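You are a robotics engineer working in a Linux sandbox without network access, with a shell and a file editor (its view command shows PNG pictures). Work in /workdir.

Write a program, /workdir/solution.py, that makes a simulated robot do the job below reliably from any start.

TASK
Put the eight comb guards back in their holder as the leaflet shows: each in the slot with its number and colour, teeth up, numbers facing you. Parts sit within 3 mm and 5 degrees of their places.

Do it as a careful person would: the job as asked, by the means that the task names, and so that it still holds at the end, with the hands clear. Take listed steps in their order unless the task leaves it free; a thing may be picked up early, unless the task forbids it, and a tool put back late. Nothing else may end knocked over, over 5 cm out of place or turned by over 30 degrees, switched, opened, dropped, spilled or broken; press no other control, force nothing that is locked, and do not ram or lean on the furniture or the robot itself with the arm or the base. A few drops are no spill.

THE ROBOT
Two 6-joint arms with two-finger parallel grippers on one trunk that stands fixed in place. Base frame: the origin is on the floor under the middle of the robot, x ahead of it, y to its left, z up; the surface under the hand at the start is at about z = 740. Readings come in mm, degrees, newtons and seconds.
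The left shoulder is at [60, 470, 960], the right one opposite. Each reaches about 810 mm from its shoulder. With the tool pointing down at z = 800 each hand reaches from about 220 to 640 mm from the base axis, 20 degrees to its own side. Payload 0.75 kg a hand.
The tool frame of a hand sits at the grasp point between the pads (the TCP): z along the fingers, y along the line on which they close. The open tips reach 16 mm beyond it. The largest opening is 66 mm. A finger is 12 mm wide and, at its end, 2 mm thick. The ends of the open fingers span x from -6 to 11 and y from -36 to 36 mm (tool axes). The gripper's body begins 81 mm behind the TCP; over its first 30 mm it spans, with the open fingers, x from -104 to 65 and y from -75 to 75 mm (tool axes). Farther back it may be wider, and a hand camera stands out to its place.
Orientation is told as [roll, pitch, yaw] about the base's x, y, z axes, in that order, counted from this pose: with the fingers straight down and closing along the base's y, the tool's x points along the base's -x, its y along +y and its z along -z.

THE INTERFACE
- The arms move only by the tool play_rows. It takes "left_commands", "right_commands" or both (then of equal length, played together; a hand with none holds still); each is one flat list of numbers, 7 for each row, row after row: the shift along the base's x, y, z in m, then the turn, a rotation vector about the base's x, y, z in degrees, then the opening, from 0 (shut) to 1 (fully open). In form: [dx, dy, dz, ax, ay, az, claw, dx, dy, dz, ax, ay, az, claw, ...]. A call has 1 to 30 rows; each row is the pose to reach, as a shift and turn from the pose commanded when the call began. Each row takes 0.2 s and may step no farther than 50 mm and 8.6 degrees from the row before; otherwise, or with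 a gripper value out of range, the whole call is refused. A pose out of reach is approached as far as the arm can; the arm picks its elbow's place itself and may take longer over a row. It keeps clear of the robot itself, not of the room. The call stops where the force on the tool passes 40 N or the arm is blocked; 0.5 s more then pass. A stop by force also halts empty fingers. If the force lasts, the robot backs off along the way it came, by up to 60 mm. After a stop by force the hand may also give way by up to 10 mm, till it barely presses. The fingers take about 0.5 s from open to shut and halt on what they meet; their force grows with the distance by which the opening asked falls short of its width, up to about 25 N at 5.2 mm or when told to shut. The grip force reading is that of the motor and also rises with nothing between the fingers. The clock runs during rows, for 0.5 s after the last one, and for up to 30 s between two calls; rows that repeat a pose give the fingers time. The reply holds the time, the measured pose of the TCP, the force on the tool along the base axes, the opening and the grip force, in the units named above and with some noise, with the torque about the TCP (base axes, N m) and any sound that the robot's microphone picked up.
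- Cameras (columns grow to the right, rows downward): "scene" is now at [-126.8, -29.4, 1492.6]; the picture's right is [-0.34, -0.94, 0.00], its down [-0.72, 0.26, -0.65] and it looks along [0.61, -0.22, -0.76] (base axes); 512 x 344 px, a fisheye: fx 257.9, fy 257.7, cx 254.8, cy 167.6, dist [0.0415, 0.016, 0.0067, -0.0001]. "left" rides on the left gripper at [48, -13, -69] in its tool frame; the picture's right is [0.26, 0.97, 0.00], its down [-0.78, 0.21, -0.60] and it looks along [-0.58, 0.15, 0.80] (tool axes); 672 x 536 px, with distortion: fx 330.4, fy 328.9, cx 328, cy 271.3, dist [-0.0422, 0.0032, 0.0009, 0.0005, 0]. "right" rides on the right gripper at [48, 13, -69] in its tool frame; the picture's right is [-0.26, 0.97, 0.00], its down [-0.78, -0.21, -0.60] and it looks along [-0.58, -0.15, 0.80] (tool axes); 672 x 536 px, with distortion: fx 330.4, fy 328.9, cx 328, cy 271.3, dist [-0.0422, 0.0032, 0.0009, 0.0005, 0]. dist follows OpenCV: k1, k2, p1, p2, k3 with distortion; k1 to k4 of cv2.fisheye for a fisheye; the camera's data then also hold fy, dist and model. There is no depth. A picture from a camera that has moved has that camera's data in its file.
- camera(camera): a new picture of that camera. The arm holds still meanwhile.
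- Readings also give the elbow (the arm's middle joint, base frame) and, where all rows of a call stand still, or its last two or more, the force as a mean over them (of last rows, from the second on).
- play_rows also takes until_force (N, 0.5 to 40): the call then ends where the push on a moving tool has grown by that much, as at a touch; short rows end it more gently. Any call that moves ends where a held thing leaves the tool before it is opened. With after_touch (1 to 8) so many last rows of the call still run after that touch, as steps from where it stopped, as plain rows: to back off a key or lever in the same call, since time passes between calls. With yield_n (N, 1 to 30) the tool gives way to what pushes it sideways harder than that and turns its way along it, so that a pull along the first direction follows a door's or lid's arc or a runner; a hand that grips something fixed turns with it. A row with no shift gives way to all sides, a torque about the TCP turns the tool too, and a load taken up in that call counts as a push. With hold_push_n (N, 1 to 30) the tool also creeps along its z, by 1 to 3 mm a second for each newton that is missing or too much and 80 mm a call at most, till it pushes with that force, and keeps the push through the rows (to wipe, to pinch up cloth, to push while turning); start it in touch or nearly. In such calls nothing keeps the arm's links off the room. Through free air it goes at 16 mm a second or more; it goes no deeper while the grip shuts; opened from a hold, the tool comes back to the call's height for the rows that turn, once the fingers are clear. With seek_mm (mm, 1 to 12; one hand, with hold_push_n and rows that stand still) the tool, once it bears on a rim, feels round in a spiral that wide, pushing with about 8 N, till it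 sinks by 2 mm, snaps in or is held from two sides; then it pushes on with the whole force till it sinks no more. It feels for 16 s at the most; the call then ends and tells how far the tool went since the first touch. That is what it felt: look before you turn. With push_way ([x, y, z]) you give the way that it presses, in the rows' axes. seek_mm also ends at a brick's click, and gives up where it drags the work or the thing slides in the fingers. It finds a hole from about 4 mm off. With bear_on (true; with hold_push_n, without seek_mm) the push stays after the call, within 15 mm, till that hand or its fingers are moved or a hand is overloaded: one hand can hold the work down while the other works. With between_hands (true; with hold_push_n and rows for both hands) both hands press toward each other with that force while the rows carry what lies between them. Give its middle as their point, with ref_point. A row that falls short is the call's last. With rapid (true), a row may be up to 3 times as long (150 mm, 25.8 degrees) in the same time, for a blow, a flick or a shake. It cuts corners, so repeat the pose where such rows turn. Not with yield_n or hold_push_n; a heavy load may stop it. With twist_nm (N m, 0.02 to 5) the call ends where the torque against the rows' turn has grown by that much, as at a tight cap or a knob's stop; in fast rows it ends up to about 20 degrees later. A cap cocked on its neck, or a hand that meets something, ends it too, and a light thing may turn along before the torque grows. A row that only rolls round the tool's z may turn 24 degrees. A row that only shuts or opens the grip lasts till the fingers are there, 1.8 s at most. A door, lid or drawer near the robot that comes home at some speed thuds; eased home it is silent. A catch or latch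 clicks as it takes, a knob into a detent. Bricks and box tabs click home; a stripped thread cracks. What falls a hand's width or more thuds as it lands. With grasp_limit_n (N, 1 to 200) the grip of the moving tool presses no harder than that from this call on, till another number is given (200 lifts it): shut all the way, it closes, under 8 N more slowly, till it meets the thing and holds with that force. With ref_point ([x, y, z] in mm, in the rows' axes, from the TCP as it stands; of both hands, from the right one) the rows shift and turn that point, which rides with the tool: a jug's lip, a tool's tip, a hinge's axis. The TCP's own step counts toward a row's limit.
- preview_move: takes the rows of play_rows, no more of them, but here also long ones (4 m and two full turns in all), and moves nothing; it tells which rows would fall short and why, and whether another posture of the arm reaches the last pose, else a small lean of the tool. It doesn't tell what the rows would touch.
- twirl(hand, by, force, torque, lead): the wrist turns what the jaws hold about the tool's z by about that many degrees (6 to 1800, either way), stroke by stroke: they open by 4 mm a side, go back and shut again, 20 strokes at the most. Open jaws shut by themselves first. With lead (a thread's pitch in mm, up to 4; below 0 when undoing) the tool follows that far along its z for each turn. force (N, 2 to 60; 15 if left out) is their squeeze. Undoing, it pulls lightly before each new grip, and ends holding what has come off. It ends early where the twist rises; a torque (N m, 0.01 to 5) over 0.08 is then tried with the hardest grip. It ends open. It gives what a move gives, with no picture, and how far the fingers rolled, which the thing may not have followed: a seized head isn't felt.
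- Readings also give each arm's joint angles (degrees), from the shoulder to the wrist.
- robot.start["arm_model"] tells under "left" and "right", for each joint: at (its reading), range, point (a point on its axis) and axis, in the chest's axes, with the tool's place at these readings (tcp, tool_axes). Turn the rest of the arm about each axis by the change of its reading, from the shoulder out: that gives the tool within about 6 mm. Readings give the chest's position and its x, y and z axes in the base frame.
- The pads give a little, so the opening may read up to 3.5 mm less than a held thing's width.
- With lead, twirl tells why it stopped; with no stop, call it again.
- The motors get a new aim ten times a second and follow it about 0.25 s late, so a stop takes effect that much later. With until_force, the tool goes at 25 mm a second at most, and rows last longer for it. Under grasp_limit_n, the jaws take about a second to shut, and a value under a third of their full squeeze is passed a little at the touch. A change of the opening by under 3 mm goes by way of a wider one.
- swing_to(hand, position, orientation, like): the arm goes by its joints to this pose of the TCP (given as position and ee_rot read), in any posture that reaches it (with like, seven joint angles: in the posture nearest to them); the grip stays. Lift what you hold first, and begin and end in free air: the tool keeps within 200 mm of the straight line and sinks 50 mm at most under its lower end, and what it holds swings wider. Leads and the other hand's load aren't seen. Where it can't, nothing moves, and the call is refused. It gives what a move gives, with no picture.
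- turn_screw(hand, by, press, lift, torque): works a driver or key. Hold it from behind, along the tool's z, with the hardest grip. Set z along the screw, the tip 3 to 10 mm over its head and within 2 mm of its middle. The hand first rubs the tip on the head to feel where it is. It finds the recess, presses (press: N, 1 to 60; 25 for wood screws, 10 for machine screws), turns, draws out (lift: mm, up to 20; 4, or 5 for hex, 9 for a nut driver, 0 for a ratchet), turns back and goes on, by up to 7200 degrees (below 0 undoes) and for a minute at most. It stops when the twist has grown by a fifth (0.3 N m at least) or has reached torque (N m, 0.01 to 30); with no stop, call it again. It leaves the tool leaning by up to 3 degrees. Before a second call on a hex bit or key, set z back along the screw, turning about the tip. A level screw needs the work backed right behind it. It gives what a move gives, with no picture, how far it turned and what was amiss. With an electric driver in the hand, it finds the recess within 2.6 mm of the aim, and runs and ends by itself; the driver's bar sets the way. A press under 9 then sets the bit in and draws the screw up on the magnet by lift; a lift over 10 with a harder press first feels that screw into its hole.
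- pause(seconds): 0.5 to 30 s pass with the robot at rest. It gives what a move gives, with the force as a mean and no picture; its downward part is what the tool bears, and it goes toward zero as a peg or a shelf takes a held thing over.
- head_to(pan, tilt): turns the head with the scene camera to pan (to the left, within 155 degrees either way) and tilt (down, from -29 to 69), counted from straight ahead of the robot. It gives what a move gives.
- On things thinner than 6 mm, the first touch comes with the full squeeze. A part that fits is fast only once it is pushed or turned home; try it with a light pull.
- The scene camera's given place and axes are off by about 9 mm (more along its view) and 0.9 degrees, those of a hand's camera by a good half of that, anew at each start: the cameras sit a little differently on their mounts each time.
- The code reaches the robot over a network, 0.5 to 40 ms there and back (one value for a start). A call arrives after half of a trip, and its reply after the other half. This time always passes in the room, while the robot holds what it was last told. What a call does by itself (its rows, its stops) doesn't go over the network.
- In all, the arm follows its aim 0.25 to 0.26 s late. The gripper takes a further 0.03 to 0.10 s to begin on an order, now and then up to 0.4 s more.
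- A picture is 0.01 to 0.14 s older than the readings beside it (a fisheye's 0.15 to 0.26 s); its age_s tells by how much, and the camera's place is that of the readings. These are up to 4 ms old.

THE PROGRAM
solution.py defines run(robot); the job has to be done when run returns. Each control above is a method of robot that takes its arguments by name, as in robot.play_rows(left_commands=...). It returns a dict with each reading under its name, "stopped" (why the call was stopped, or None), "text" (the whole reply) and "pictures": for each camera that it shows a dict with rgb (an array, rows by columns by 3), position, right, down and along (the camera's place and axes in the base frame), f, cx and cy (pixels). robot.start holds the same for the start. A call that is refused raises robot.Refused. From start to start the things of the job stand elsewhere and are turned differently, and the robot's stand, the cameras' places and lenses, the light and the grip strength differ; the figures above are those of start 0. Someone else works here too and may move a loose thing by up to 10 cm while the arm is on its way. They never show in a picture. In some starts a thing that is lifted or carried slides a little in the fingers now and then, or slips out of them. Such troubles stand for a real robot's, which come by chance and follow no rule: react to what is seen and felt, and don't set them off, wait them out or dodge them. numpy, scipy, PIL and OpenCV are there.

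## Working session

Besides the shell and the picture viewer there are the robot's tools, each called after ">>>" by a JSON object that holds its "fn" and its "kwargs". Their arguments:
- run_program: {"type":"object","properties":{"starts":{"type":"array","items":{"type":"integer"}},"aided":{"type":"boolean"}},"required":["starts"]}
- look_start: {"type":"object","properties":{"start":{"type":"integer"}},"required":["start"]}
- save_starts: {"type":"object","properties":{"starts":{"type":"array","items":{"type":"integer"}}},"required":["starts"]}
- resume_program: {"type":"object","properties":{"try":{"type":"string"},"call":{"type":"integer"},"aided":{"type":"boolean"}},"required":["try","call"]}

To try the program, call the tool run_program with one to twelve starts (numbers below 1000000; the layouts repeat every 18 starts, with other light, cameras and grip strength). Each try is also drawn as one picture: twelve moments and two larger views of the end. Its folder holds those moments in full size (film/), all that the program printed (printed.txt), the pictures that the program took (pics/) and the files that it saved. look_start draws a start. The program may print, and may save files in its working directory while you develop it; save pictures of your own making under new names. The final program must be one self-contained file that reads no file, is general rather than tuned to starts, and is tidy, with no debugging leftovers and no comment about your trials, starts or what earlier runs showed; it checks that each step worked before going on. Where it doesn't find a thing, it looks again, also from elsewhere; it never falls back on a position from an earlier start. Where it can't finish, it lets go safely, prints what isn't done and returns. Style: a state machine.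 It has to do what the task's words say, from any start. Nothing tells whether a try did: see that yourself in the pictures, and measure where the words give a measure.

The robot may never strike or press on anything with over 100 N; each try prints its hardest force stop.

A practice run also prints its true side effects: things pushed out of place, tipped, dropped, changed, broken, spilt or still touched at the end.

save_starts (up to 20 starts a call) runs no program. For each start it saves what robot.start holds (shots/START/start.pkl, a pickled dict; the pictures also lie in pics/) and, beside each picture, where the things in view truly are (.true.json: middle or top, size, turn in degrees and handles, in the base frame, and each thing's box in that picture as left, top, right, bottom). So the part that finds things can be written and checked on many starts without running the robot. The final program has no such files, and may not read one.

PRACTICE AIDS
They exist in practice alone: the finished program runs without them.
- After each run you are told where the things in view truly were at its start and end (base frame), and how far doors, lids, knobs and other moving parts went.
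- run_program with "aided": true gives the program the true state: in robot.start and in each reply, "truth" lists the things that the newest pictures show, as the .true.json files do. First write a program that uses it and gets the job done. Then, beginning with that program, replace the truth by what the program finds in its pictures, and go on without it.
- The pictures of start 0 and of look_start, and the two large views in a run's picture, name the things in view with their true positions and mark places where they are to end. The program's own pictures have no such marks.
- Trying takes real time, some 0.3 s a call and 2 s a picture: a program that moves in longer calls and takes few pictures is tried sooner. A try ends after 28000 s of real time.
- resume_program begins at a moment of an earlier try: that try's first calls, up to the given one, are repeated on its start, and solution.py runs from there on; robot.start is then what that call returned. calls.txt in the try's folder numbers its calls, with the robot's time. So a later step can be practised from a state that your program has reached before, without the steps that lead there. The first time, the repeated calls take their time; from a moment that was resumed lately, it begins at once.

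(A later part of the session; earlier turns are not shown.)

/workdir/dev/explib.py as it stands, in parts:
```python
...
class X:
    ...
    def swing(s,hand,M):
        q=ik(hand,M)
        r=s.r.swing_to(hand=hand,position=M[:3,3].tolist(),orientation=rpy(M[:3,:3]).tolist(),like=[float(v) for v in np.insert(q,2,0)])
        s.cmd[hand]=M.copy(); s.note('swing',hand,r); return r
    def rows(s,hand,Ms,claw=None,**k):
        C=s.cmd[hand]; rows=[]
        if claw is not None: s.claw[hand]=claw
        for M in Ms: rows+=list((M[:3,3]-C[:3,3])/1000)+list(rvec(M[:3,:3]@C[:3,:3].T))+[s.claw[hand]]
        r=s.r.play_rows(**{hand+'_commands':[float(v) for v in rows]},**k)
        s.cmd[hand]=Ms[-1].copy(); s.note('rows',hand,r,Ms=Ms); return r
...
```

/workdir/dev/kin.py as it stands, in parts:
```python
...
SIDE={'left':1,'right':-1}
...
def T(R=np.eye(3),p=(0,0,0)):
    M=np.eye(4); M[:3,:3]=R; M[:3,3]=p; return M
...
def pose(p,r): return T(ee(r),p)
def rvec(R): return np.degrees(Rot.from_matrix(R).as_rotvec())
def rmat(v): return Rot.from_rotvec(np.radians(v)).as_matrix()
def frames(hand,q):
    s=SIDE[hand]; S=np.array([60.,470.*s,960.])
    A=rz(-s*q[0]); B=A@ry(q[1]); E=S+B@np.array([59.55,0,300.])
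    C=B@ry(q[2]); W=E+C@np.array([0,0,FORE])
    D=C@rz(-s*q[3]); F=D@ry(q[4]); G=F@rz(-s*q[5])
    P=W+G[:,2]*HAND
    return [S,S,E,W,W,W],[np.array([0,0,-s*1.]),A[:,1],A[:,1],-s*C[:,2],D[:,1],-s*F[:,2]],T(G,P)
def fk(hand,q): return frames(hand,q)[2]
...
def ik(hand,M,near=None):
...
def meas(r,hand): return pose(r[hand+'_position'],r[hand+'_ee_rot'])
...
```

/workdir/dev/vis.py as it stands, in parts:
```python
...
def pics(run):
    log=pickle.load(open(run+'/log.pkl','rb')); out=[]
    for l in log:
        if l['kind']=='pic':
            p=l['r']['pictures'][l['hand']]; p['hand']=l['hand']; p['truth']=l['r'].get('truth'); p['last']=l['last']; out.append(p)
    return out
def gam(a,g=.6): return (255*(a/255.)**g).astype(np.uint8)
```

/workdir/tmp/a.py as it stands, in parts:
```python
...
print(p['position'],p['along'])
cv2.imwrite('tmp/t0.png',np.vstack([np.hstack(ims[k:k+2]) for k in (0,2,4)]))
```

View /workdir/start0/pics/000_scene.png

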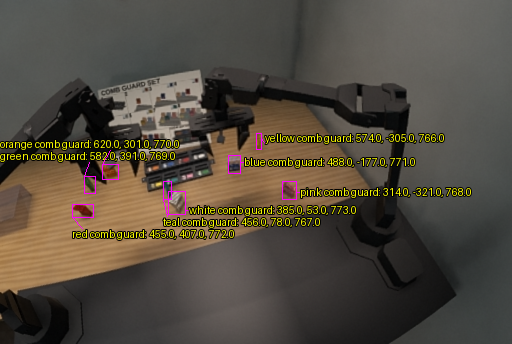

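```bash
cd /workdir; head -30 runs/007_start0/printed.txt | cut -c1-220; cat > tmp/lag.py <<'E'
import sys; sys.path.insert(0,'dev')
from vis import *
D=[]
for st in (0,2,21):
    log=pickle.load(open(f'runs/007_start{st}/log.pkl','rb')); prev={}
    for l in log:
        h=l['hand']
        if l['kind']=='rows' and 'tag' in l:
            qc=ik(h,l['cmd'][h]); qp=ik(h,l['Ms'][-2]); qm=ik(h,meas(l['r'],h))
            D.append((st,h,l['tag'],qc,qc-qp,qm-qc,len(l['Ms'])))
def grav(h,q):
    pts,ax,M=frames(h,q); S,E,W=pts[0],pts[2],pts[3]; P=M[:3,3]
    out=np.zeros((6,4))
    for j in range(6):
        def tq(p): return np.cross(p-pts[j],[0,0,-1])@ax[j]/1000
        if j<=1: out[j,0]=tq(E)
        if j<=2: out[j,1]=tq(W)
        out[j,2]=tq(W+M[:3,2]*100); out[j,3]=(np.cross(-M[:3,0]*100,[0,0,-1])@ax[j])/1000
    return out
if __name__=='__main__':
  for j in range(6):
    print('joint',j)
    for key in [None]+[(s,h) for s in (0,2,21) for h in SIDE]:
        d=[x for x in D if (key is None or x[:2]==key) and abs(x[4][j]*x[6])>[.8,3,1.8,1.4,1.4,1.4][j]]
        G=np.array([grav(x[1],x[3])[j] for x in d]); sg=np.array([np.sign(x[4][j]) for x in d]); y=np.array([x[5][j] for x in d])
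        cols={0:[],1:[0,1],2:[1],3:[2],4:[2],5:[3]}[j]
        G=G[:,cols]; A=np.c_[np.ones(len(d)),sg,G,G*sg[:,None]]
        c=np.linalg.lstsq(A,y,rcond=None)[0]; print('  ',key,len(d),c,'rms %.3f'%np.std(y-A@c))
E
python3 tmp/lag.py
```

```text
 t 3.7 qc [ 54.13  37.48  75.53 -62.86  48.24  90.84] qm-qc [ 0.17  0.3  -0.13  0.81  0.31 -0.21] dp [-2.2 -0.5 -4. ] F [0.2, -3.5, 5.3] []
zero t 4.4 qc [ 54.13  37.48  75.53 -62.86  48.24  90.84] qm-qc [ 0.1   0.29 -0.08  0.9   0.17 -0.4 ] dp [-2.  -0.3 -4.5] F [-0.2, -1.1, 4.4] []
[54.2, 37.8, 0.0, 75.4, -62.0, 48.4, 90.4]
zero t 5.1 qc [ 54.13  37.48  75.53 -62.86  48.24  90.84] qm-qc [ 0.1   0.31 -0.05  0.87  0.17 -0.4 ] dp [-2.  -0.2 -4.8] F [-1.5, 0.7, 4.6] []
[54.2, 37.8, 0.0, 75.5, -62.0, 48.4, 90.4]
zero t 5.8 qc [ 54.13  37.48  75.53 -62.86  48.24  90.84] qm-qc [ 0.09  0.31 -0.01  0.84  0.14 -0.36] dp [-2.  -0.1 -5. ] F [-0.7, 0.4, 4.0] []
[54.2, 37.8, 0.0, 75.5, -62.0, 48.4, 90.4]
zero t 6.6 qc [ 54.13  37.48  75.53 -62.86  48.24  90.84] qm-qc [ 0.08  0.38 -0.08  0.83  0.23 -0.36] dp [-1.8  0.1 -5.3] F [-1.4, -0.1, 3.5] []
[54.2, 37.8, 0.0, 75.5, -62.0, 48.4, 90.4]
zero t 7.3 qc [ 54.13  37.48  75.53 -62.86  48.24  90.84] qm-qc [ 0.07  0.36  0.02  0.78  0.11 -0.35] dp [-1.8  0.1 -5.5] F [-1.5, 0.0, 4.6] []
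[54.2, 37.9, 0.0, 75.5, -62.0, 48.4, 90.4]
zero t 8.0 qc [ 54.13  37.48  75.53 -62.86  48.24  90.84] qm-qc [ 0.06  0.36  0.06  0.75  0.08 -0.31] dp [-1.8  0.2 -5.7] F [-2.1, 1.0, 3.5] []
[54.2, 37.9, 0.0, 75.5, -62.0, 48.4, 90.4]
zero t 8.7 qc [ 54.13  37.48  75.53 -62.86  48.24  90.84] qm-qc [ 0.08  0.43  0.03  0.71  0.18 -0.24] dp [-1.9  0.3 -6.2] F [-1.2, -0.3, 2.9] []
[54.2, 37.9, 0.0, 75.5, -62.0, 48.4, 90.4]
zero t 9.4 qc [ 54.13  37.48  75.53 -62.86  48.24  90.84] qm-qc [ 0.06  0.45 -0.03  0.88  0.18 -0.39] dp [-1.8  0.3 -6.4] F [-0.6, 1.8, 3.2] []
[54.2, 37.9, 0.0, 75.6, -62.0, 48.4, 90.4]
zero t 10.1 qc [ 54.13  37.48  75.53 -62.86  48.24  90.84] qm-qc [ 0.03  0.41  0.09  0.82  0.04 -0.37] dp [-1.8  0.4 -6.6] F [-0.6, 1.4, 2.8] []
[54.2, 37.9, 0.0, 75.6, -62.0, 48.4, 90.4]
zero t 10.8 qc [ 54.13  37.48  75.53 -62.86  48.24  90.84] qm-qc [ 0.04  0.46  0.01  0.83  0.05 -0.4 ] dp [-1.7  0.2 -6.7] F [-2.2, 1.7, 4.3] []
[54.2, 37.9, 0.0, 75.6, -62.0, 48.4, 90.4]
far t 15.2 qc [52.5  15.54 98.26  3.15 70.71 32.47] qm-qc [ 0.21  2.35 -0.22 -0.33 -0.34  0.37] dp [ -0.21  -0.28 -15.49] F [9.5, -12.4, -3.6] []
near t 17.3 qc [ 53.5   11.94 100.26   4.75  72.31  34.07] qm-qc [-0.11  2.19 -0.07 -0.11 -0.26  0.04] dp [  0.8    0.78 -14.46] F [8.9, -10.7, -3.0] []
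near t 19.4 qc [ 54.5    8.34 102.26   3.15  73.91  32.47] qm-qc [-0.22  2.12 -0.19  0.21 -0.27 -0.06] dp [  1.32  -0.54 -12.83] F [9.3, -11.9, -2.3] []
near t 20.7 qc [ 55.5   11.94 104.26   1.55  72.31  30.87] qm-qc [-0.14  0.06 -0.21  0.08  0.21  0.26] dp [0.77 0.02 0.6 ] F [2.0, -2.3, 6.3] []
far t 27.9 qc [  8.03  22.51  86.17  35.5   62.46 -82.49] qm-qc [ 0.22  0.22  0.55 -0.51  0.45  0.48] dp [-4.87 -0.31 -6.  ] F [-14.2, 2.6, -0.3] []
near t 30.1 qc [  9.03  18.91  88.17  33.9   60.86 -80.89] qm-qc [-0.1   2.59 -0.13 -0.09  0.26 -0.02] dp [ -0.04   0.88 -21.63] F [15.8, -1.2, -0.6] []
near t 31.0 qc [ 10.03  15.31  90.17  35.5   59.26 -82.49] qm-qc [-0.19  2.38  0.   -0.23  0.23  0.09] dp [  0.63   1.82 -20.73] F [16.5, -2.0, 0.6] []
near t 31.9 qc [ 11.03  11.71  88.17  33.9   60.86 -84.09] qm-qc [-0.22  2.15  1.25  0.02 -0.37 -0.02] dp [ -0.65   2.29 -25.76] F [0.3, -0.3, -7.7] []
far t 44.0 qc [ 61.24  15.01  93.13 -19.06  82.25 121.12] qm-qc [-0.14  0.26 -0.1   0.37 -0.23 -0.18] dp [ 0.22 -0.96 -1.9 ] F [-0.6, 1.5, 3.7] []Traceback (most recent call last):
  File "/workdir/tmp/lag.py", line 9, in <module>
    qc=ik(h,l['cmd'][h]); qp=ik(h,l['Ms'][-2]); qm=ik(h,meas(l['r'],h))
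                                  ~~~~~~~^^^^
IndexError: list index out of range
```

```bash
cd /workdir; cat > tmp/v.py <<'E'
import sys; sys.path.insert(0,'dev')
from vis import *
P=pics(sys.argv[1]); idx=[int(a) for a in sys.argv[2:]]
ims=[]
for i in idx:
    im=np.zeros((536,672,3),np.uint8); a=gam(P[i]['rgb'],.8); im[:a.shape[0],:a.shape[1]]=a
    cv2.putText(im,str(i),(5,20),0,.7,(0,255,0),2); ims.append(im)
while len(ims)%2: ims.append(np.zeros_like(ims[0]))
cv2.imwrite('tmp/t0.png',np.vstack([np.hstack(ims[i:i+2]) for i in range(0,len(ims),2)])[...,::-1])
E
python3 tmp/v.py runs/005_start0 2 7 28 57
```

```text
(no output)
```

View /workdir/tmp/t0.png

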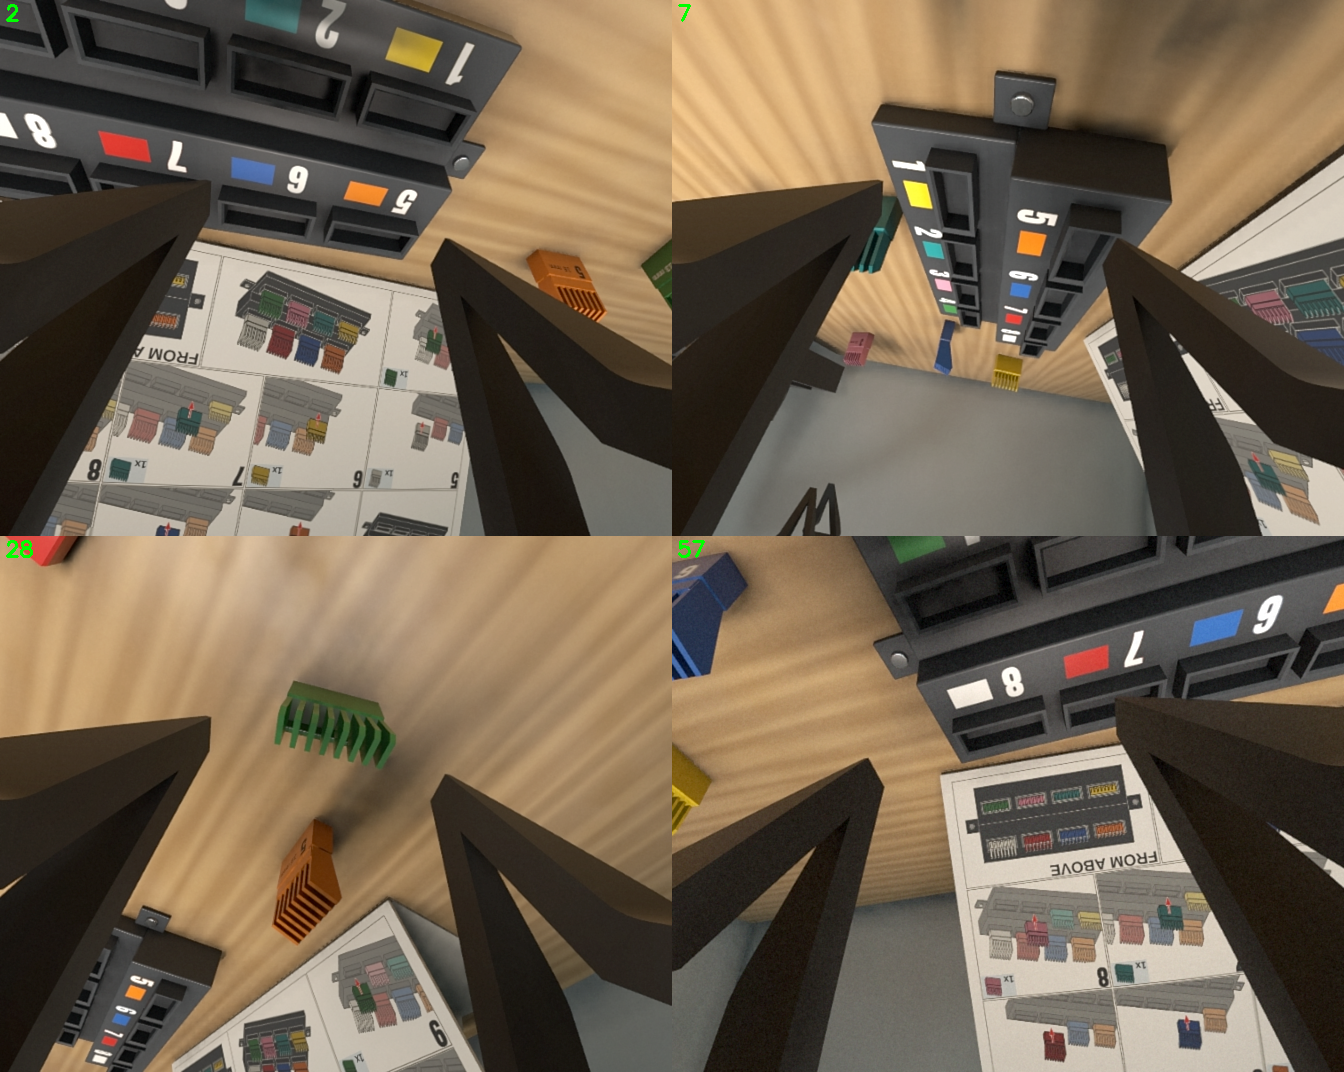

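```bash
cd /workdir; python3 - <<'E'
s=open('tmp/lag.py').read()
s=s.replace("        if l['kind']=='rows' and 'tag' in l:","        if l['kind']=='rows' and 'tag' in l and len(l['Ms'])>1:")
open('tmp/lag.py','w').write(s)
E
python3 tmp/lag.py
```

```text
joint 0
   None 304 [ 0.01 -0.16] rms 0.122
   (0, 'left') 52 [-0.02 -0.15] rms 0.103
   (0, 'right') 48 [ 0.01 -0.19] rms 0.117
   (2, 'left') 54 [ 0.01 -0.16] rms 0.135
   (2, 'right') 51 [-0.   -0.12] rms 0.120
   (21, 'left') 50 [ 0.03 -0.17] rms 0.113
   (21, 'right') 49 [ 0.03 -0.16] rms 0.124
joint 1
   None 294 [ 0.29 -0.69  1.46  1.73 -1.24 -0.71] rms 0.162
   (0, 'left') 49 [ 0.58 -0.67  3.49  0.43 -0.57 -0.98] rms 0.124
   (0, 'right') 46 [-0.37 -0.71 -1.56  4.24 -0.77 -0.92] rms 0.145
   (2, 'left') 51 [ 0.26 -1.09  1.01  2.07 -3.36  1.06] rms 0.144
   (2, 'right') 50 [ 1.27 -0.49  5.86 -2.11  0.01 -1.73] rms 0.144
   (21, 'left') 50 [-0.12 -0.5  -0.68  3.46 -0.11 -1.64] rms 0.155
   (21, 'right') 48 [ 0.33 -0.33  1.92  1.38  0.45 -1.85] rms 0.139
joint 2
   None 301 [-0.09 -0.01  1.67 -1.57] rms 0.213
   (0, 'left') 51 [-0.56 -1.    3.38  1.98] rms 0.170
   (0, 'right') 46 [ 0.21  0.85  0.65 -4.61] rms 0.202
   (2, 'left') 53 [-0.39 -0.45  2.75  0.19] rms 0.209
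   (2, 'right') 50 [-0.    0.04  1.34 -2.02] rms 0.277
   (21, 'left') 52 [ 0.29 -0.07  0.24 -1.36] rms 0.199
   (21, 'right') 49 [-0.27  0.11  2.29 -2.  ] rms 0.164
joint 3
   None 308 [-0.02 -0.17  4.94 -0.3 ] rms 0.182
   (0, 'left') 52 [-0.02 -0.17  4.65 -0.61] rms 0.173
   (0, 'right') 48 [-0.1  -0.15  6.87 -0.12] rms 0.183
   (2, 'left') 54 [-0.01 -0.18  4.93 -0.61] rms 0.179
   (2, 'right') 52 [-0.08 -0.17  7.58  1.17] rms 0.169
   (21, 'left') 51 [-0.01 -0.16  3.57 -0.29] rms 0.159
   (21, 'right') 51 [ 0.04 -0.18  4.8   0.19] rms 0.189
joint 4
   None 303 [-0.02 -0.23  3.13  0.11] rms 0.198
   (0, 'left') 52 [-0.02 -0.26  3.77  0.46] rms 0.154
   (0, 'right') 48 [-0.03 -0.28  2.65 -0.17] rms 0.135
   (2, 'left') 52 [-0.09 -0.12  1.97 -3.07] rms 0.207
   (2, 'right') 50 [ 0.03 -0.26  1.42  0.88] rms 0.236
   (21, 'left') 52 [-0.03 -0.17  5.31 -0.81] rms 0.188
   (21, 'right') 49 [-0.01 -0.23  3.34  0.45] rms 0.183
joint 5
   None 308 [ 0.01 -0.17  1.77 -0.05] rms 0.248
   (0, 'left') 51 [-0.02 -0.19 14.49  7.39] rms 0.245
   (0, 'right') 48 [ 0.08 -0.24 -7.94  8.37] rms 0.235
   (2, 'left') 54 [ -0.01  -0.18 -11.76  14.48] rms 0.257
   (2, 'right') 52 [ 0.02 -0.13  1.76 -3.52] rms 0.236
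   (21, 'left') 52 [ 0.05 -0.13  0.42 -2.92] rms 0.229
   (21, 'right') 51 [-0.04 -0.2   5.33  6.77] rms 0.230
```

```bash
cd /workdir; cat > dev/mot.py <<'E'
def lag(hand,q):
    pts,ax,M=frames(hand,q)
    def tq(j,p): return np.cross(p-pts[j],[0,0,-1])@ax[j]/1000
    E,W=pts[2],pts[3]; H=W+M[:3,2]*100
    e,w,f=tq(1,E),tq(1,W),tq(2,W)
    g=np.array([0,.29+1.46*e+1.73*w,-.09+1.67*f,4.9*tq(3,H),3.1*tq(4,H),0])
    fr=np.array([.16,.69+1.24*e+.71*w,1.57*abs(f),.17,.23,.17])
    return g,fr
class Y(X):
    def q(s,hand): return ik(hand,meas(s.last,hand))
    def play(s,hand,qs,claw=None,**k):
        Ms=[]; C=s.cmd[hand]
        for q in qs:
            M=fk(hand,q); d=M[:3,3]-C[:3,3]; w=rvec(M[:3,:3]@C[:3,:3].T)
            n=int(max(1,np.ceil(np.linalg.norm(d)/48),np.ceil(np.linalg.norm(w)/8.3)))
            Ms+=[T(rmat(w*i/n)@C[:3,:3],C[:3,3]+d*i/n) for i in range(1,n+1)]; C=M
        for i in range(0,len(Ms),30):
            r=s.rows(hand,Ms[i:i+30],claw,**k)
            if r['stopped']: break
        return r
    def follow(s,hand,path,hold=1,centre=True,dead=.04,**k):
        qs=[]; prev=s.q(hand); sg=np.zeros(6); tot=np.abs(np.diff(np.r_[[prev],path],axis=0)).sum(0)
        for i,q in enumerate(path):
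            sg=np.where(np.abs(q-prev)>1e-3,np.sign(q-prev),sg)*(tot>dead)
            g,f=lag(hand,q)
            if i==0: qs.append(prev-g+f*sg*.9)
            qs.append(q-g+f*sg); prev=q
        qs+=[qs[-1]]*hold
        if centre: qs.append(q-g)
        return s.play(hand,qs,**k)
    def goto(s,hand,M,step=10,ang=3,**k):
        C=meas(s.last,hand); d=M[:3,3]-C[:3,3]; w=rvec(M[:3,:3]@C[:3,:3].T)
        n=int(max(1,np.ceil(np.linalg.norm(d)/step),np.ceil(np.linalg.norm(w)/ang)))
        s.follow(hand,[ik(hand,T(rmat(w*i/n)@C[:3,:3],C[:3,3]+d*i/n)) for i in range(1,n+1)],**k)
        A=meas(s.last,hand); return np.r_[A[:3,3]-M[:3,3],rvec(A[:3,:3]@M[:3,:3].T)]
    def joints(s,hand,M,step=4,**k):
        a=s.q(hand); b=ik(hand,M); n=int(np.abs(b-a).max()/step)+2
        s.follow(hand,[a+(b-a)*i/n for i in range(1,n+1)],**k)
        A=meas(s.last,hand); return np.r_[A[:3,3]-M[:3,3],rvec(A[:3,:3]@M[:3,:3].T)]
E
cat > dev/e5.py <<'E'
def run(robot):
    x=Y(robot); rng=np.random.default_rng(1); h='left'
    x.swing('right',pose([250,-470,1050],[0,0,0]))
    M0=pose([520,40,900],[0,-50,0]); x.joints(h,M0); out=[]
    for mode in (dict(hold=0,centre=False),dict(hold=1,centre=True),dict(hold=3,centre=True)):
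        R=[]
        for i in range(12):
            M=T(M0[:3,:3],M0[:3,3]+rng.uniform(-6,6,3)); e=[]
            for k in range(4):
                q0=x.q(h); e.append(x.goto(h,M,step=4,**mode)); out.append((mode['hold'],q0,ik(h,M),x.q(h)))
            R.append(e)
        print(mode); print(np.sqrt((np.array(R)**2).mean(0)))
    pickle.dump(out,open('out.pkl','wb'))
E
cat dev/kin.py dev/explib.py dev/mot.py dev/e5.py > solution.py
```

```text
(no output)
```

>>> {"fn": "run_program", "kwargs": {"starts": [0,2], "aided": true}}

```text
start 0: the program ran to its end; ended at 228 s after 146 calls; force stops 0; side effects: none; picture: runs/008_start0/film.png
truly, at the start (base frame, mm): yellow comb guard middle [574.0, -305.0, 766.0], turned -16.0 degrees; teal comb guard middle [456.0, 78.0, 767.0], turned 6.0 degrees; pink comb guard middle [314.0, -321.0, 768.0], turned -149.0 degrees; green comb guard middle [582.0, 391.0, 769.0], turned 17.0 degrees; orange comb guard middle [620.0, 301.0, 770.0], turned -90.0 degrees; blue comb guard middle [488.0, -177.0, 771.0], turned -101.0 degrees; red comb guard middle [455.0, 407.0, 772.0], turned 67.0 degrees; white comb guard middle [385.0, 53.0, 773.0], turned -36.0 degrees
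truly, at the end (base frame, mm): yellow comb guard middle [574.0, -305.0, 766.0], turned -16.0 degrees; teal comb guard middle [456.0, 78.0, 767.0], turned 6.0 degrees; pink comb guard middle [314.0, -321.0, 768.0], turned -149.0 degrees; green comb guard middle [582.0, 391.0, 769.0], turned 17.0 degrees; orange comb guard middle [620.0, 301.0, 770.0], turned -90.0 degrees; blue comb guard middle [488.0, -177.0, 771.0], turned -101.0 degrees; red comb guard middle [455.0, 407.0, 772.0], turned 67.0 degrees; white comb guard middle [385.0, 53.0, 773.0], turned -36.0 degrees; comb guard leaflet middle [768.0, 72.0, 873.0], turned -95.0 degrees
{'hold': 0, 'centre': False}
[[1.4  1.51 5.03 0.37 0.42 0.93]
 [1.57 1.34 4.59 0.46 0.37 0.93]
 [1.7  1.25 4.27 0.4  0.39 0.95]
 [1.93 0.99 4.39 0.36 0.33 1.04]]
{'hold': 1, 'centre': True}
[[1.18 1.49 6.08 0.57 0.48 0.78]
 [1.7  1.63 4.96 0.42 0.36 0.89]
 [1.86 1.68 4.29 0.39 0.32 0.87]
 [1.91 1.66 3.74 0.33 0.27 0.95]]
{'hold': 3, 'centre': True}
[[1.27 1.71 6.33 0.64 0.49 0.74]
 [1.81 1.42 5.66 0.42 0.32 1.  ]
 [1.8  1.49 5.13 0.48 0.33 0.87]
 [1.7  1.53 4.98 0.47 0.35 0.9 ]]

start 2: the program ran to its end; ended at 228 s after 146 calls; force stops 0; side effects: none; picture: runs/008_start2/film.png
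truly, at the start (base frame, mm): yellow comb guard middle [468.0, -244.0, 766.0], turned 106.0 degrees; teal comb guard middle [426.0, 15.0, 767.0], turned -156.0 degrees; pink comb guard middle [701.0, -266.0, 768.0], turned -5.0 degrees; green comb guard middle [598.0, 289.0, 769.0], turned 65.0 degrees; orange comb guard middle [450.0, 340.0, 770.0], turned 107.0 degrees; blue comb guard middle [347.0, -193.0, 771.0], turned 108.0 degrees; red comb guard middle [400.0, 137.0, 772.0], turned -33.0 degrees; white comb guard middle [362.0, -396.0, 773.0], turned 88.0 degrees
truly, at the end (base frame, mm): yellow comb guard middle [468.0, -244.0, 766.0], turned 106.0 degrees; teal comb guard middle [426.0, 15.0, 767.0], turned -156.0 degrees; pink comb guard middle [701.0, -266.0, 768.0], turned -5.0 degrees; green comb guard middle [598.0, 289.0, 769.0], turned 65.0 degrees; orange comb guard middle [450.0, 340.0, 770.0], turned 107.0 degrees; blue comb guard middle [347.0, -193.0, 771.0], turned 108.0 degrees; red comb guard middle [400.0, 137.0, 772.0], turned -33.0 degrees; white comb guard middle [362.0, -396.0, 773.0], turned 88.0 degrees; comb guard leaflet middle [802.0, 39.0, 873.0], turned -92.0 degrees
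{'hold': 0, 'centre': False}
[[0.61 1.07 6.22 0.5  0.76 0.82]
 [0.7  0.96 5.26 0.38 0.73 0.81]
 [0.52 1.18 5.12 0.44 0.72 0.86]
 [0.32 1.3  5.04 0.43 0.64 0.84]]
{'hold': 1, 'centre': True}
[[0.9  0.98 6.35 0.47 0.59 0.81]
 [0.58 0.65 5.94 0.41 0.63 0.73]
 [0.52 1.   5.38 0.41 0.59 0.76]
 [0.68 0.89 5.34 0.39 0.59 0.8 ]]
{'hold': 3, 'centre': True}
[[0.44 1.03 6.01 0.48 0.61 0.72]
 [0.62 0.97 5.67 0.46 0.64 0.85]
 [0.43 0.72 5.36 0.42 0.58 0.8 ]
 [0.38 0.72 4.73 0.34 0.55 0.84]]
```

```bash
cd /workdir; cat > tmp/a.py <<'E'
import sys; sys.path.insert(0,'dev')
from vis import *
import matplotlib; matplotlib.use('Agg')
E
python3 tmp/a.py; cat > tmp/a.py <<'E'
import sys; sys.path.insert(0,'dev')
from vis import *
o=pickle.load(open('runs/008_start0/out.pkl','rb'))
for h,q0,qd,q1 in o[:20]+o[100:116]: print(h,qd-q0,q1-q0)
E
python3 tmp/a.py
```

```text
0 [-0.38  0.64  0.75 -0.66 -0.27  1.12] [-0.55 -0.02  2.51 -1.28 -1.65  1.4 ]
0 [ 0.17  0.66 -1.76  0.63  1.37 -0.28] [ 0.12  0.05 -0.07 -0.13  0.15  0.27]
0 [ 0.05  0.61 -1.68  0.75  1.22 -0.55] [-0.01 -0.02 -0.34  0.13  0.31 -0.38]
0 [ 0.06  0.63 -1.34  0.62  0.91 -0.17] [ 0.02 -0.    0.24 -0.03 -0.31  0.18]
0 [ 0.07  2.29 -5.4   2.19  2.48 -2.69] [ 0.03  0.98 -3.83  1.61  1.4  -2.56]
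0 [ 0.04  1.31 -1.58  0.58  1.08 -0.13] [ 0.02  0.05 -0.06 -0.13 -0.02  0.15]
0 [ 0.02  1.26 -1.52  0.71  1.1  -0.28] [ 0.01 -0.    0.37 -0.25 -0.29  0.08]
0 [ 0.01  1.26 -1.89  0.96  1.38 -0.37] [ 0.01  0.13  0.1   0.23 -0.14  0.13]
0 [ 0.05  0.63 -1.34  0.62  1.48 -0.3 ] [-0.01 -0.03  0.25 -0.16 -0.13  0.23]
0 [ 0.06  0.66 -1.59  0.78  1.61 -0.53] [ 0.04  0.03  0.22 -0.2   0.06  0.12]
0 [ 0.03  0.64 -1.81  0.98  1.55 -0.65] [-0.01 -0.02 -0.12  0.23  0.13 -0.12]
0 [ 0.04  0.66 -1.69  0.75  1.42 -0.53] [ 0.02  0.04  0.09 -0.22 -0.12  0.11]
0 [ 0.61 -1.22  1.73 -0.25  1.04  1.57] [ 0.46 -2.67  3.38 -1.09 -0.2   2.09]
0 [ 0.15  1.46 -1.65  0.85  1.24 -0.52] [ 0.12  0.17 -0.1  -0.06  0.15  0.15]
0 [ 0.04  1.29 -1.55  0.91  1.08 -0.67] [ 0.01  0.03  0.08 -0.2  -0.19  0.02]
0 [ 0.03  1.26 -1.62  1.11  1.28 -0.69] [-0.01 -0.04  0.05  0.39  0.13 -0.31]
0 [-0.31  1.89 -2.21  0.71  0.85 -0.55] [-0.32  0.36 -0.21 -0.22 -0.42 -0.03]
0 [ 0.01  1.52 -2.    0.93  1.26 -0.52] [ 0.01  0.07 -0.09  0.15  0.01  0.2 ]
0 [ 0.    1.46 -1.91  0.78  1.25 -0.73] [ 0.01  0.01  0.34 -0.25 -0.27  0.07]
0 [-0.01  1.45 -2.24  1.03  1.52 -0.8 ] [-0.01  0.03 -0.35 -0.03  0.31 -0.06]
3 [ 0.75 -1.25  1.26  0.11  1.25  1.05] [ 0.6  -2.67  2.96 -0.66  0.03  1.95]
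3 [ 0.15  1.42 -1.71  0.77  1.22 -0.9 ] [ 0.02 -0.02  0.08  0.1  -0.05 -0.46]
3 [ 0.13  1.44 -1.79  0.67  1.27 -0.44] [-0.01  0.03 -0.17  0.22  0.23 -0.11]
3 [ 0.14  1.41 -1.61  0.45  1.04 -0.33] [ 0.    0.    0.23 -0.02 -0.25 -0.03]
3 [-0.88  2.39 -3.05  0.72  0.65 -1.25] [-0.96  1.04 -1.53  0.05 -0.48 -0.69]
3 [ 0.08  1.35 -1.52  0.67  1.13 -0.56] [-0.03 -0.07  0.4   0.07 -0.42 -0.31]
3 [ 0.11  1.42 -1.92  0.6   1.55 -0.25] [-0.02  0.1  -0.46  0.11  0.39 -0.05]
3 [ 0.13  1.32 -1.46  0.49  1.16 -0.2 ] [-0.05 -0.02  0.3  -0.03 -0.44  0.03]
3 [ 0.89  1.19 -0.35 -0.43  1.44  1.63] [ 0.7   0.08  0.8  -1.28  0.04  2.03]
3 [ 0.19  1.11 -1.15  0.85  1.39 -0.4 ] [ 0.04 -0.01  0.23  0.49  0.16 -0.48]
3 [ 0.15  1.12 -1.38  0.36  1.23  0.08] [ 0.03 -0.01  0.01 -0.03  0.22  0.29]
3 [ 0.12  1.12 -1.39  0.39  1.01 -0.22] [ 0.03 -0.01  0.06 -0.03 -0.11 -0.19]
3 [ 0.01  2.84 -6.19  2.53  2.8  -3.34] [-0.03  1.21 -4.38  1.92  1.54 -2.68]
3 [ 0.04  1.63 -1.81  0.6   1.26 -0.66] [ 0.01  0.   -0.17  0.11  0.22 -0.49]
3 [ 0.03  1.63 -1.64  0.5   1.04 -0.17] [-0.03  0.02  0.22 -0.12 -0.44  0.15]
3 [ 0.07  1.6  -1.86  0.62  1.48 -0.32] [ 0.02  0.09 -0.16 -0.13  0.32  0.12]Traceback (most recent call last):
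  File "/workdir/tmp/a.py", line 3, in <module>
    import matplotlib; matplotlib.use('Agg')
    ^^^^^^^^^^^^^^^^^
ModuleNotFoundError: No module named 'matplotlib'
```

```bash
cd /workdir; sed -i "s/    M0=pose(\[520,40,900\],\[0,-50,0\]); x.joints/    x.swing('left',pose([300,300,1050],[0,0,0])); M0=pose([520,40,900],[0,-50,0]); x.joints/" dev/e5.py; cat dev/kin.py dev/explib.py dev/mot.py dev/e5.py > solution.py
```

```text
(no output)
```

>>> {"fn": "run_program", "kwargs": {"starts": [0], "aided": true}}

```text
start 0: the program ran to its end; ended at 210 s after 147 calls; force stops 0; side effects: none; picture: runs/009_start0/film.png
truly, at the start (base frame, mm): yellow comb guard middle [574.0, -305.0, 766.0], turned -16.0 degrees; teal comb guard middle [456.0, 78.0, 767.0], turned 6.0 degrees; pink comb guard middle [314.0, -321.0, 768.0], turned -149.0 degrees; green comb guard middle [582.0, 391.0, 769.0], turned 17.0 degrees; orange comb guard middle [620.0, 301.0, 770.0], turned -90.0 degrees; blue comb guard middle [488.0, -177.0, 771.0], turned -101.0 degrees; red comb guard middle [455.0, 407.0, 772.0], turned 67.0 degrees; white comb guard middle [385.0, 53.0, 773.0], turned -36.0 degrees
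truly, at the end (base frame, mm): yellow comb guard middle [574.0, -305.0, 766.0], turned -16.0 degrees; teal comb guard middle [456.0, 78.0, 767.0], turned 6.0 degrees; pink comb guard middle [314.0, -321.0, 768.0], turned -149.0 degrees; green comb guard middle [582.0, 391.0, 769.0], turned 17.0 degrees; orange comb guard middle [620.0, 301.0, 770.0], turned -90.0 degrees; blue comb guard middle [488.0, -177.0, 771.0], turned -101.0 degrees; red comb guard middle [455.0, 407.0, 772.0], turned 67.0 degrees; white comb guard middle [385.0, 53.0, 773.0], turned -36.0 degrees; comb guard leaflet middle [768.0, 72.0, 873.0], turned -95.0 degrees
{'hold': 0, 'centre': False}
[[0.83 0.62 1.3  0.18 0.15 0.12]
 [0.51 0.52 1.06 0.17 0.12 0.15]
 [0.43 0.47 1.34 0.13 0.17 0.13]
 [0.39 0.4  0.91 0.15 0.17 0.12]]
{'hold': 1, 'centre': True}
[[0.69 0.46 1.05 0.14 0.11 0.17]
 [0.52 0.42 1.32 0.13 0.13 0.16]
 [0.53 0.56 1.37 0.16 0.13 0.15]
 [0.61 0.46 1.21 0.11 0.14 0.12]]
{'hold': 3, 'centre': True}
[[0.49 0.6  1.39 0.1  0.12 0.13]
 [0.26 0.56 0.98 0.12 0.13 0.15]
 [0.53 0.58 1.48 0.17 0.14 0.19]
 [0.46 0.54 0.92 0.15 0.15 0.16]]
```

```bash
cd /workdir; sed -i 's/008/009/' tmp/a.py; python3 tmp/a.py
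```

```text
0 [-0.5  -0.77  2.33 -1.31 -1.41  1.57] [-0.45 -0.64  1.78 -0.51 -0.88  0.75]
0 [-0.05 -0.13  0.55 -0.8  -0.53  0.82] [-0.04 -0.1   0.6  -0.73 -0.59  0.64]
0 [-0.01 -0.03 -0.05 -0.07  0.06  0.18] [ 0.   -0.04 -0.06 -0.31 -0.08  0.21]
0 [-0.01  0.01  0.01  0.24  0.15 -0.03] [ 0.    0.01 -0.12  0.33  0.34  0.1 ]
0 [ 0.01  1.66 -3.69  1.45  1.07 -2.46] [-0.02  1.82 -3.71  1.58  1.23 -2.6 ]
0 [ 0.03 -0.16  0.01 -0.12 -0.16  0.14] [ 0.01 -0.11 -0.15 -0.17 -0.14  0.14]
0 [ 0.02 -0.05  0.16  0.04 -0.01 -0.01] [ 0.02 -0.   -0.03  0.03 -0.01  0.1 ]
0 [ 0.01 -0.04  0.2   0.02 -0.   -0.1 ] [ 0.01 -0.04  0.35 -0.11  0.01  0.07]
0 [ 0.05 -0.51  0.5   0.02 -0.05  0.01] [ 0.15 -0.46  0.6  -0.09 -0.14  0.18]
0 [-0.1  -0.05 -0.1   0.11  0.09 -0.17] [-0.05 -0.12 -0.04  0.12  0.03 -0.4 ]
0 [-0.06  0.07 -0.06 -0.01  0.06  0.23] [-0.01  0.31 -0.2  -0.1   0.11  0.45]
0 [-0.05 -0.24  0.13  0.09 -0.05 -0.22] [-0.03 -0.05  0.09  0.08  0.08 -0.11]
0 [ 0.58 -2.04  3.54 -1.21 -0.63  2.1 ] [ 0.69 -1.78  3.37 -1.43 -0.35  2.24]
0 [-0.11 -0.26  0.17  0.22 -0.27 -0.14] [ 0.   -0.05  0.19  0.04 -0.17  0.06]
0 [-0.11 -0.2  -0.02  0.18 -0.11 -0.2 ] [-0.11 -0.19 -0.01  0.69 -0.09 -0.78]
0 [-0.   -0.02 -0.01 -0.51 -0.01  0.57] [-0.01 -0.02 -0.02  0.04 -0.03  0.07]
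0 [-0.34  0.6  -0.53 -0.56 -0.28  0.32] [-0.28  0.62 -0.31 -0.48 -0.23  0.39]
0 [-0.06 -0.02 -0.22 -0.08 -0.05 -0.07] [-0.02  0.   -0.17 -0.26 -0.12 -0.01]
0 [-0.04 -0.02 -0.05  0.18  0.06 -0.06] [ 0.02  0.03 -0.08 -0.1   0.11  0.11]
0 [-0.06 -0.05  0.03  0.28 -0.05 -0.17] [-0.05 -0.03 -0.02  0.57 -0.03 -0.31]
3 [ 0.69 -2.    3.24 -0.68 -0.03  1.27] [ 0.64 -1.95  3.48 -0.6  -0.4   1.3 ]
3 [ 0.05 -0.04 -0.25 -0.08  0.37 -0.03] [ 0.14  0.02 -0.55 -0.19  0.61  0.07]
3 [-0.08 -0.06  0.3   0.1  -0.24 -0.1 ] [-0.04 -0.17  0.57  0.12 -0.21  0.08]
3 [-0.04  0.12 -0.27 -0.01 -0.02 -0.18] [ 0.03  0.05 -0.46  0.45 -0.04 -0.78]
3 [-1.08  1.04 -1.02 -0.21 -0.63 -0.35] [-1.06  1.25 -1.1  -0.16 -0.7  -0.49]
3 [-0.02 -0.2   0.08 -0.05  0.07  0.14] [-0.03 -0.08  0.05 -0.01  0.25  0.1 ]
3 [ 0.01 -0.12  0.03 -0.04 -0.17  0.04] [ 0.02  0.02 -0.6   0.17  0.17 -0.01]
3 [-0.01 -0.14  0.63 -0.21 -0.34  0.05] [-0.01 -0.09  0.29 -0.01 -0.15 -0.07]
3 [ 0.71 -0.21  1.75 -1.15 -0.36  1.98] [ 0.68 -0.26  1.9  -1.23 -0.43  2.01]
3 [ 0.04  0.05 -0.16  0.08  0.07 -0.04] [ 0.01  0.09 -0.14  0.16  0.12 -0.06]
3 [ 0.02 -0.04 -0.02 -0.08 -0.05  0.03] [-0.   -0.07  0.1  -0.15 -0.13  0.11]
3 [ 0.03  0.03 -0.12  0.07  0.07 -0.08] [ 0.01  0.04 -0.16  0.08  0.15 -0.05]
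3 [-0.07  1.7  -4.7   2.1   1.6  -3.34] [-0.1   2.02 -5.01  2.17  1.85 -3.33]
3 [ 0.03 -0.32  0.3  -0.07 -0.25 -0.01] [ 0.   -0.35  0.53 -0.21 -0.37  0.12]
3 [ 0.02  0.02 -0.22  0.14  0.11 -0.13] [ 0.01  0.04 -0.48  0.01  0.35 -0.02]
3 [ 0.01 -0.02  0.25  0.12 -0.23 -0.11] [ 0.   -0.08  0.26  0.17 -0.28 -0.25]
```

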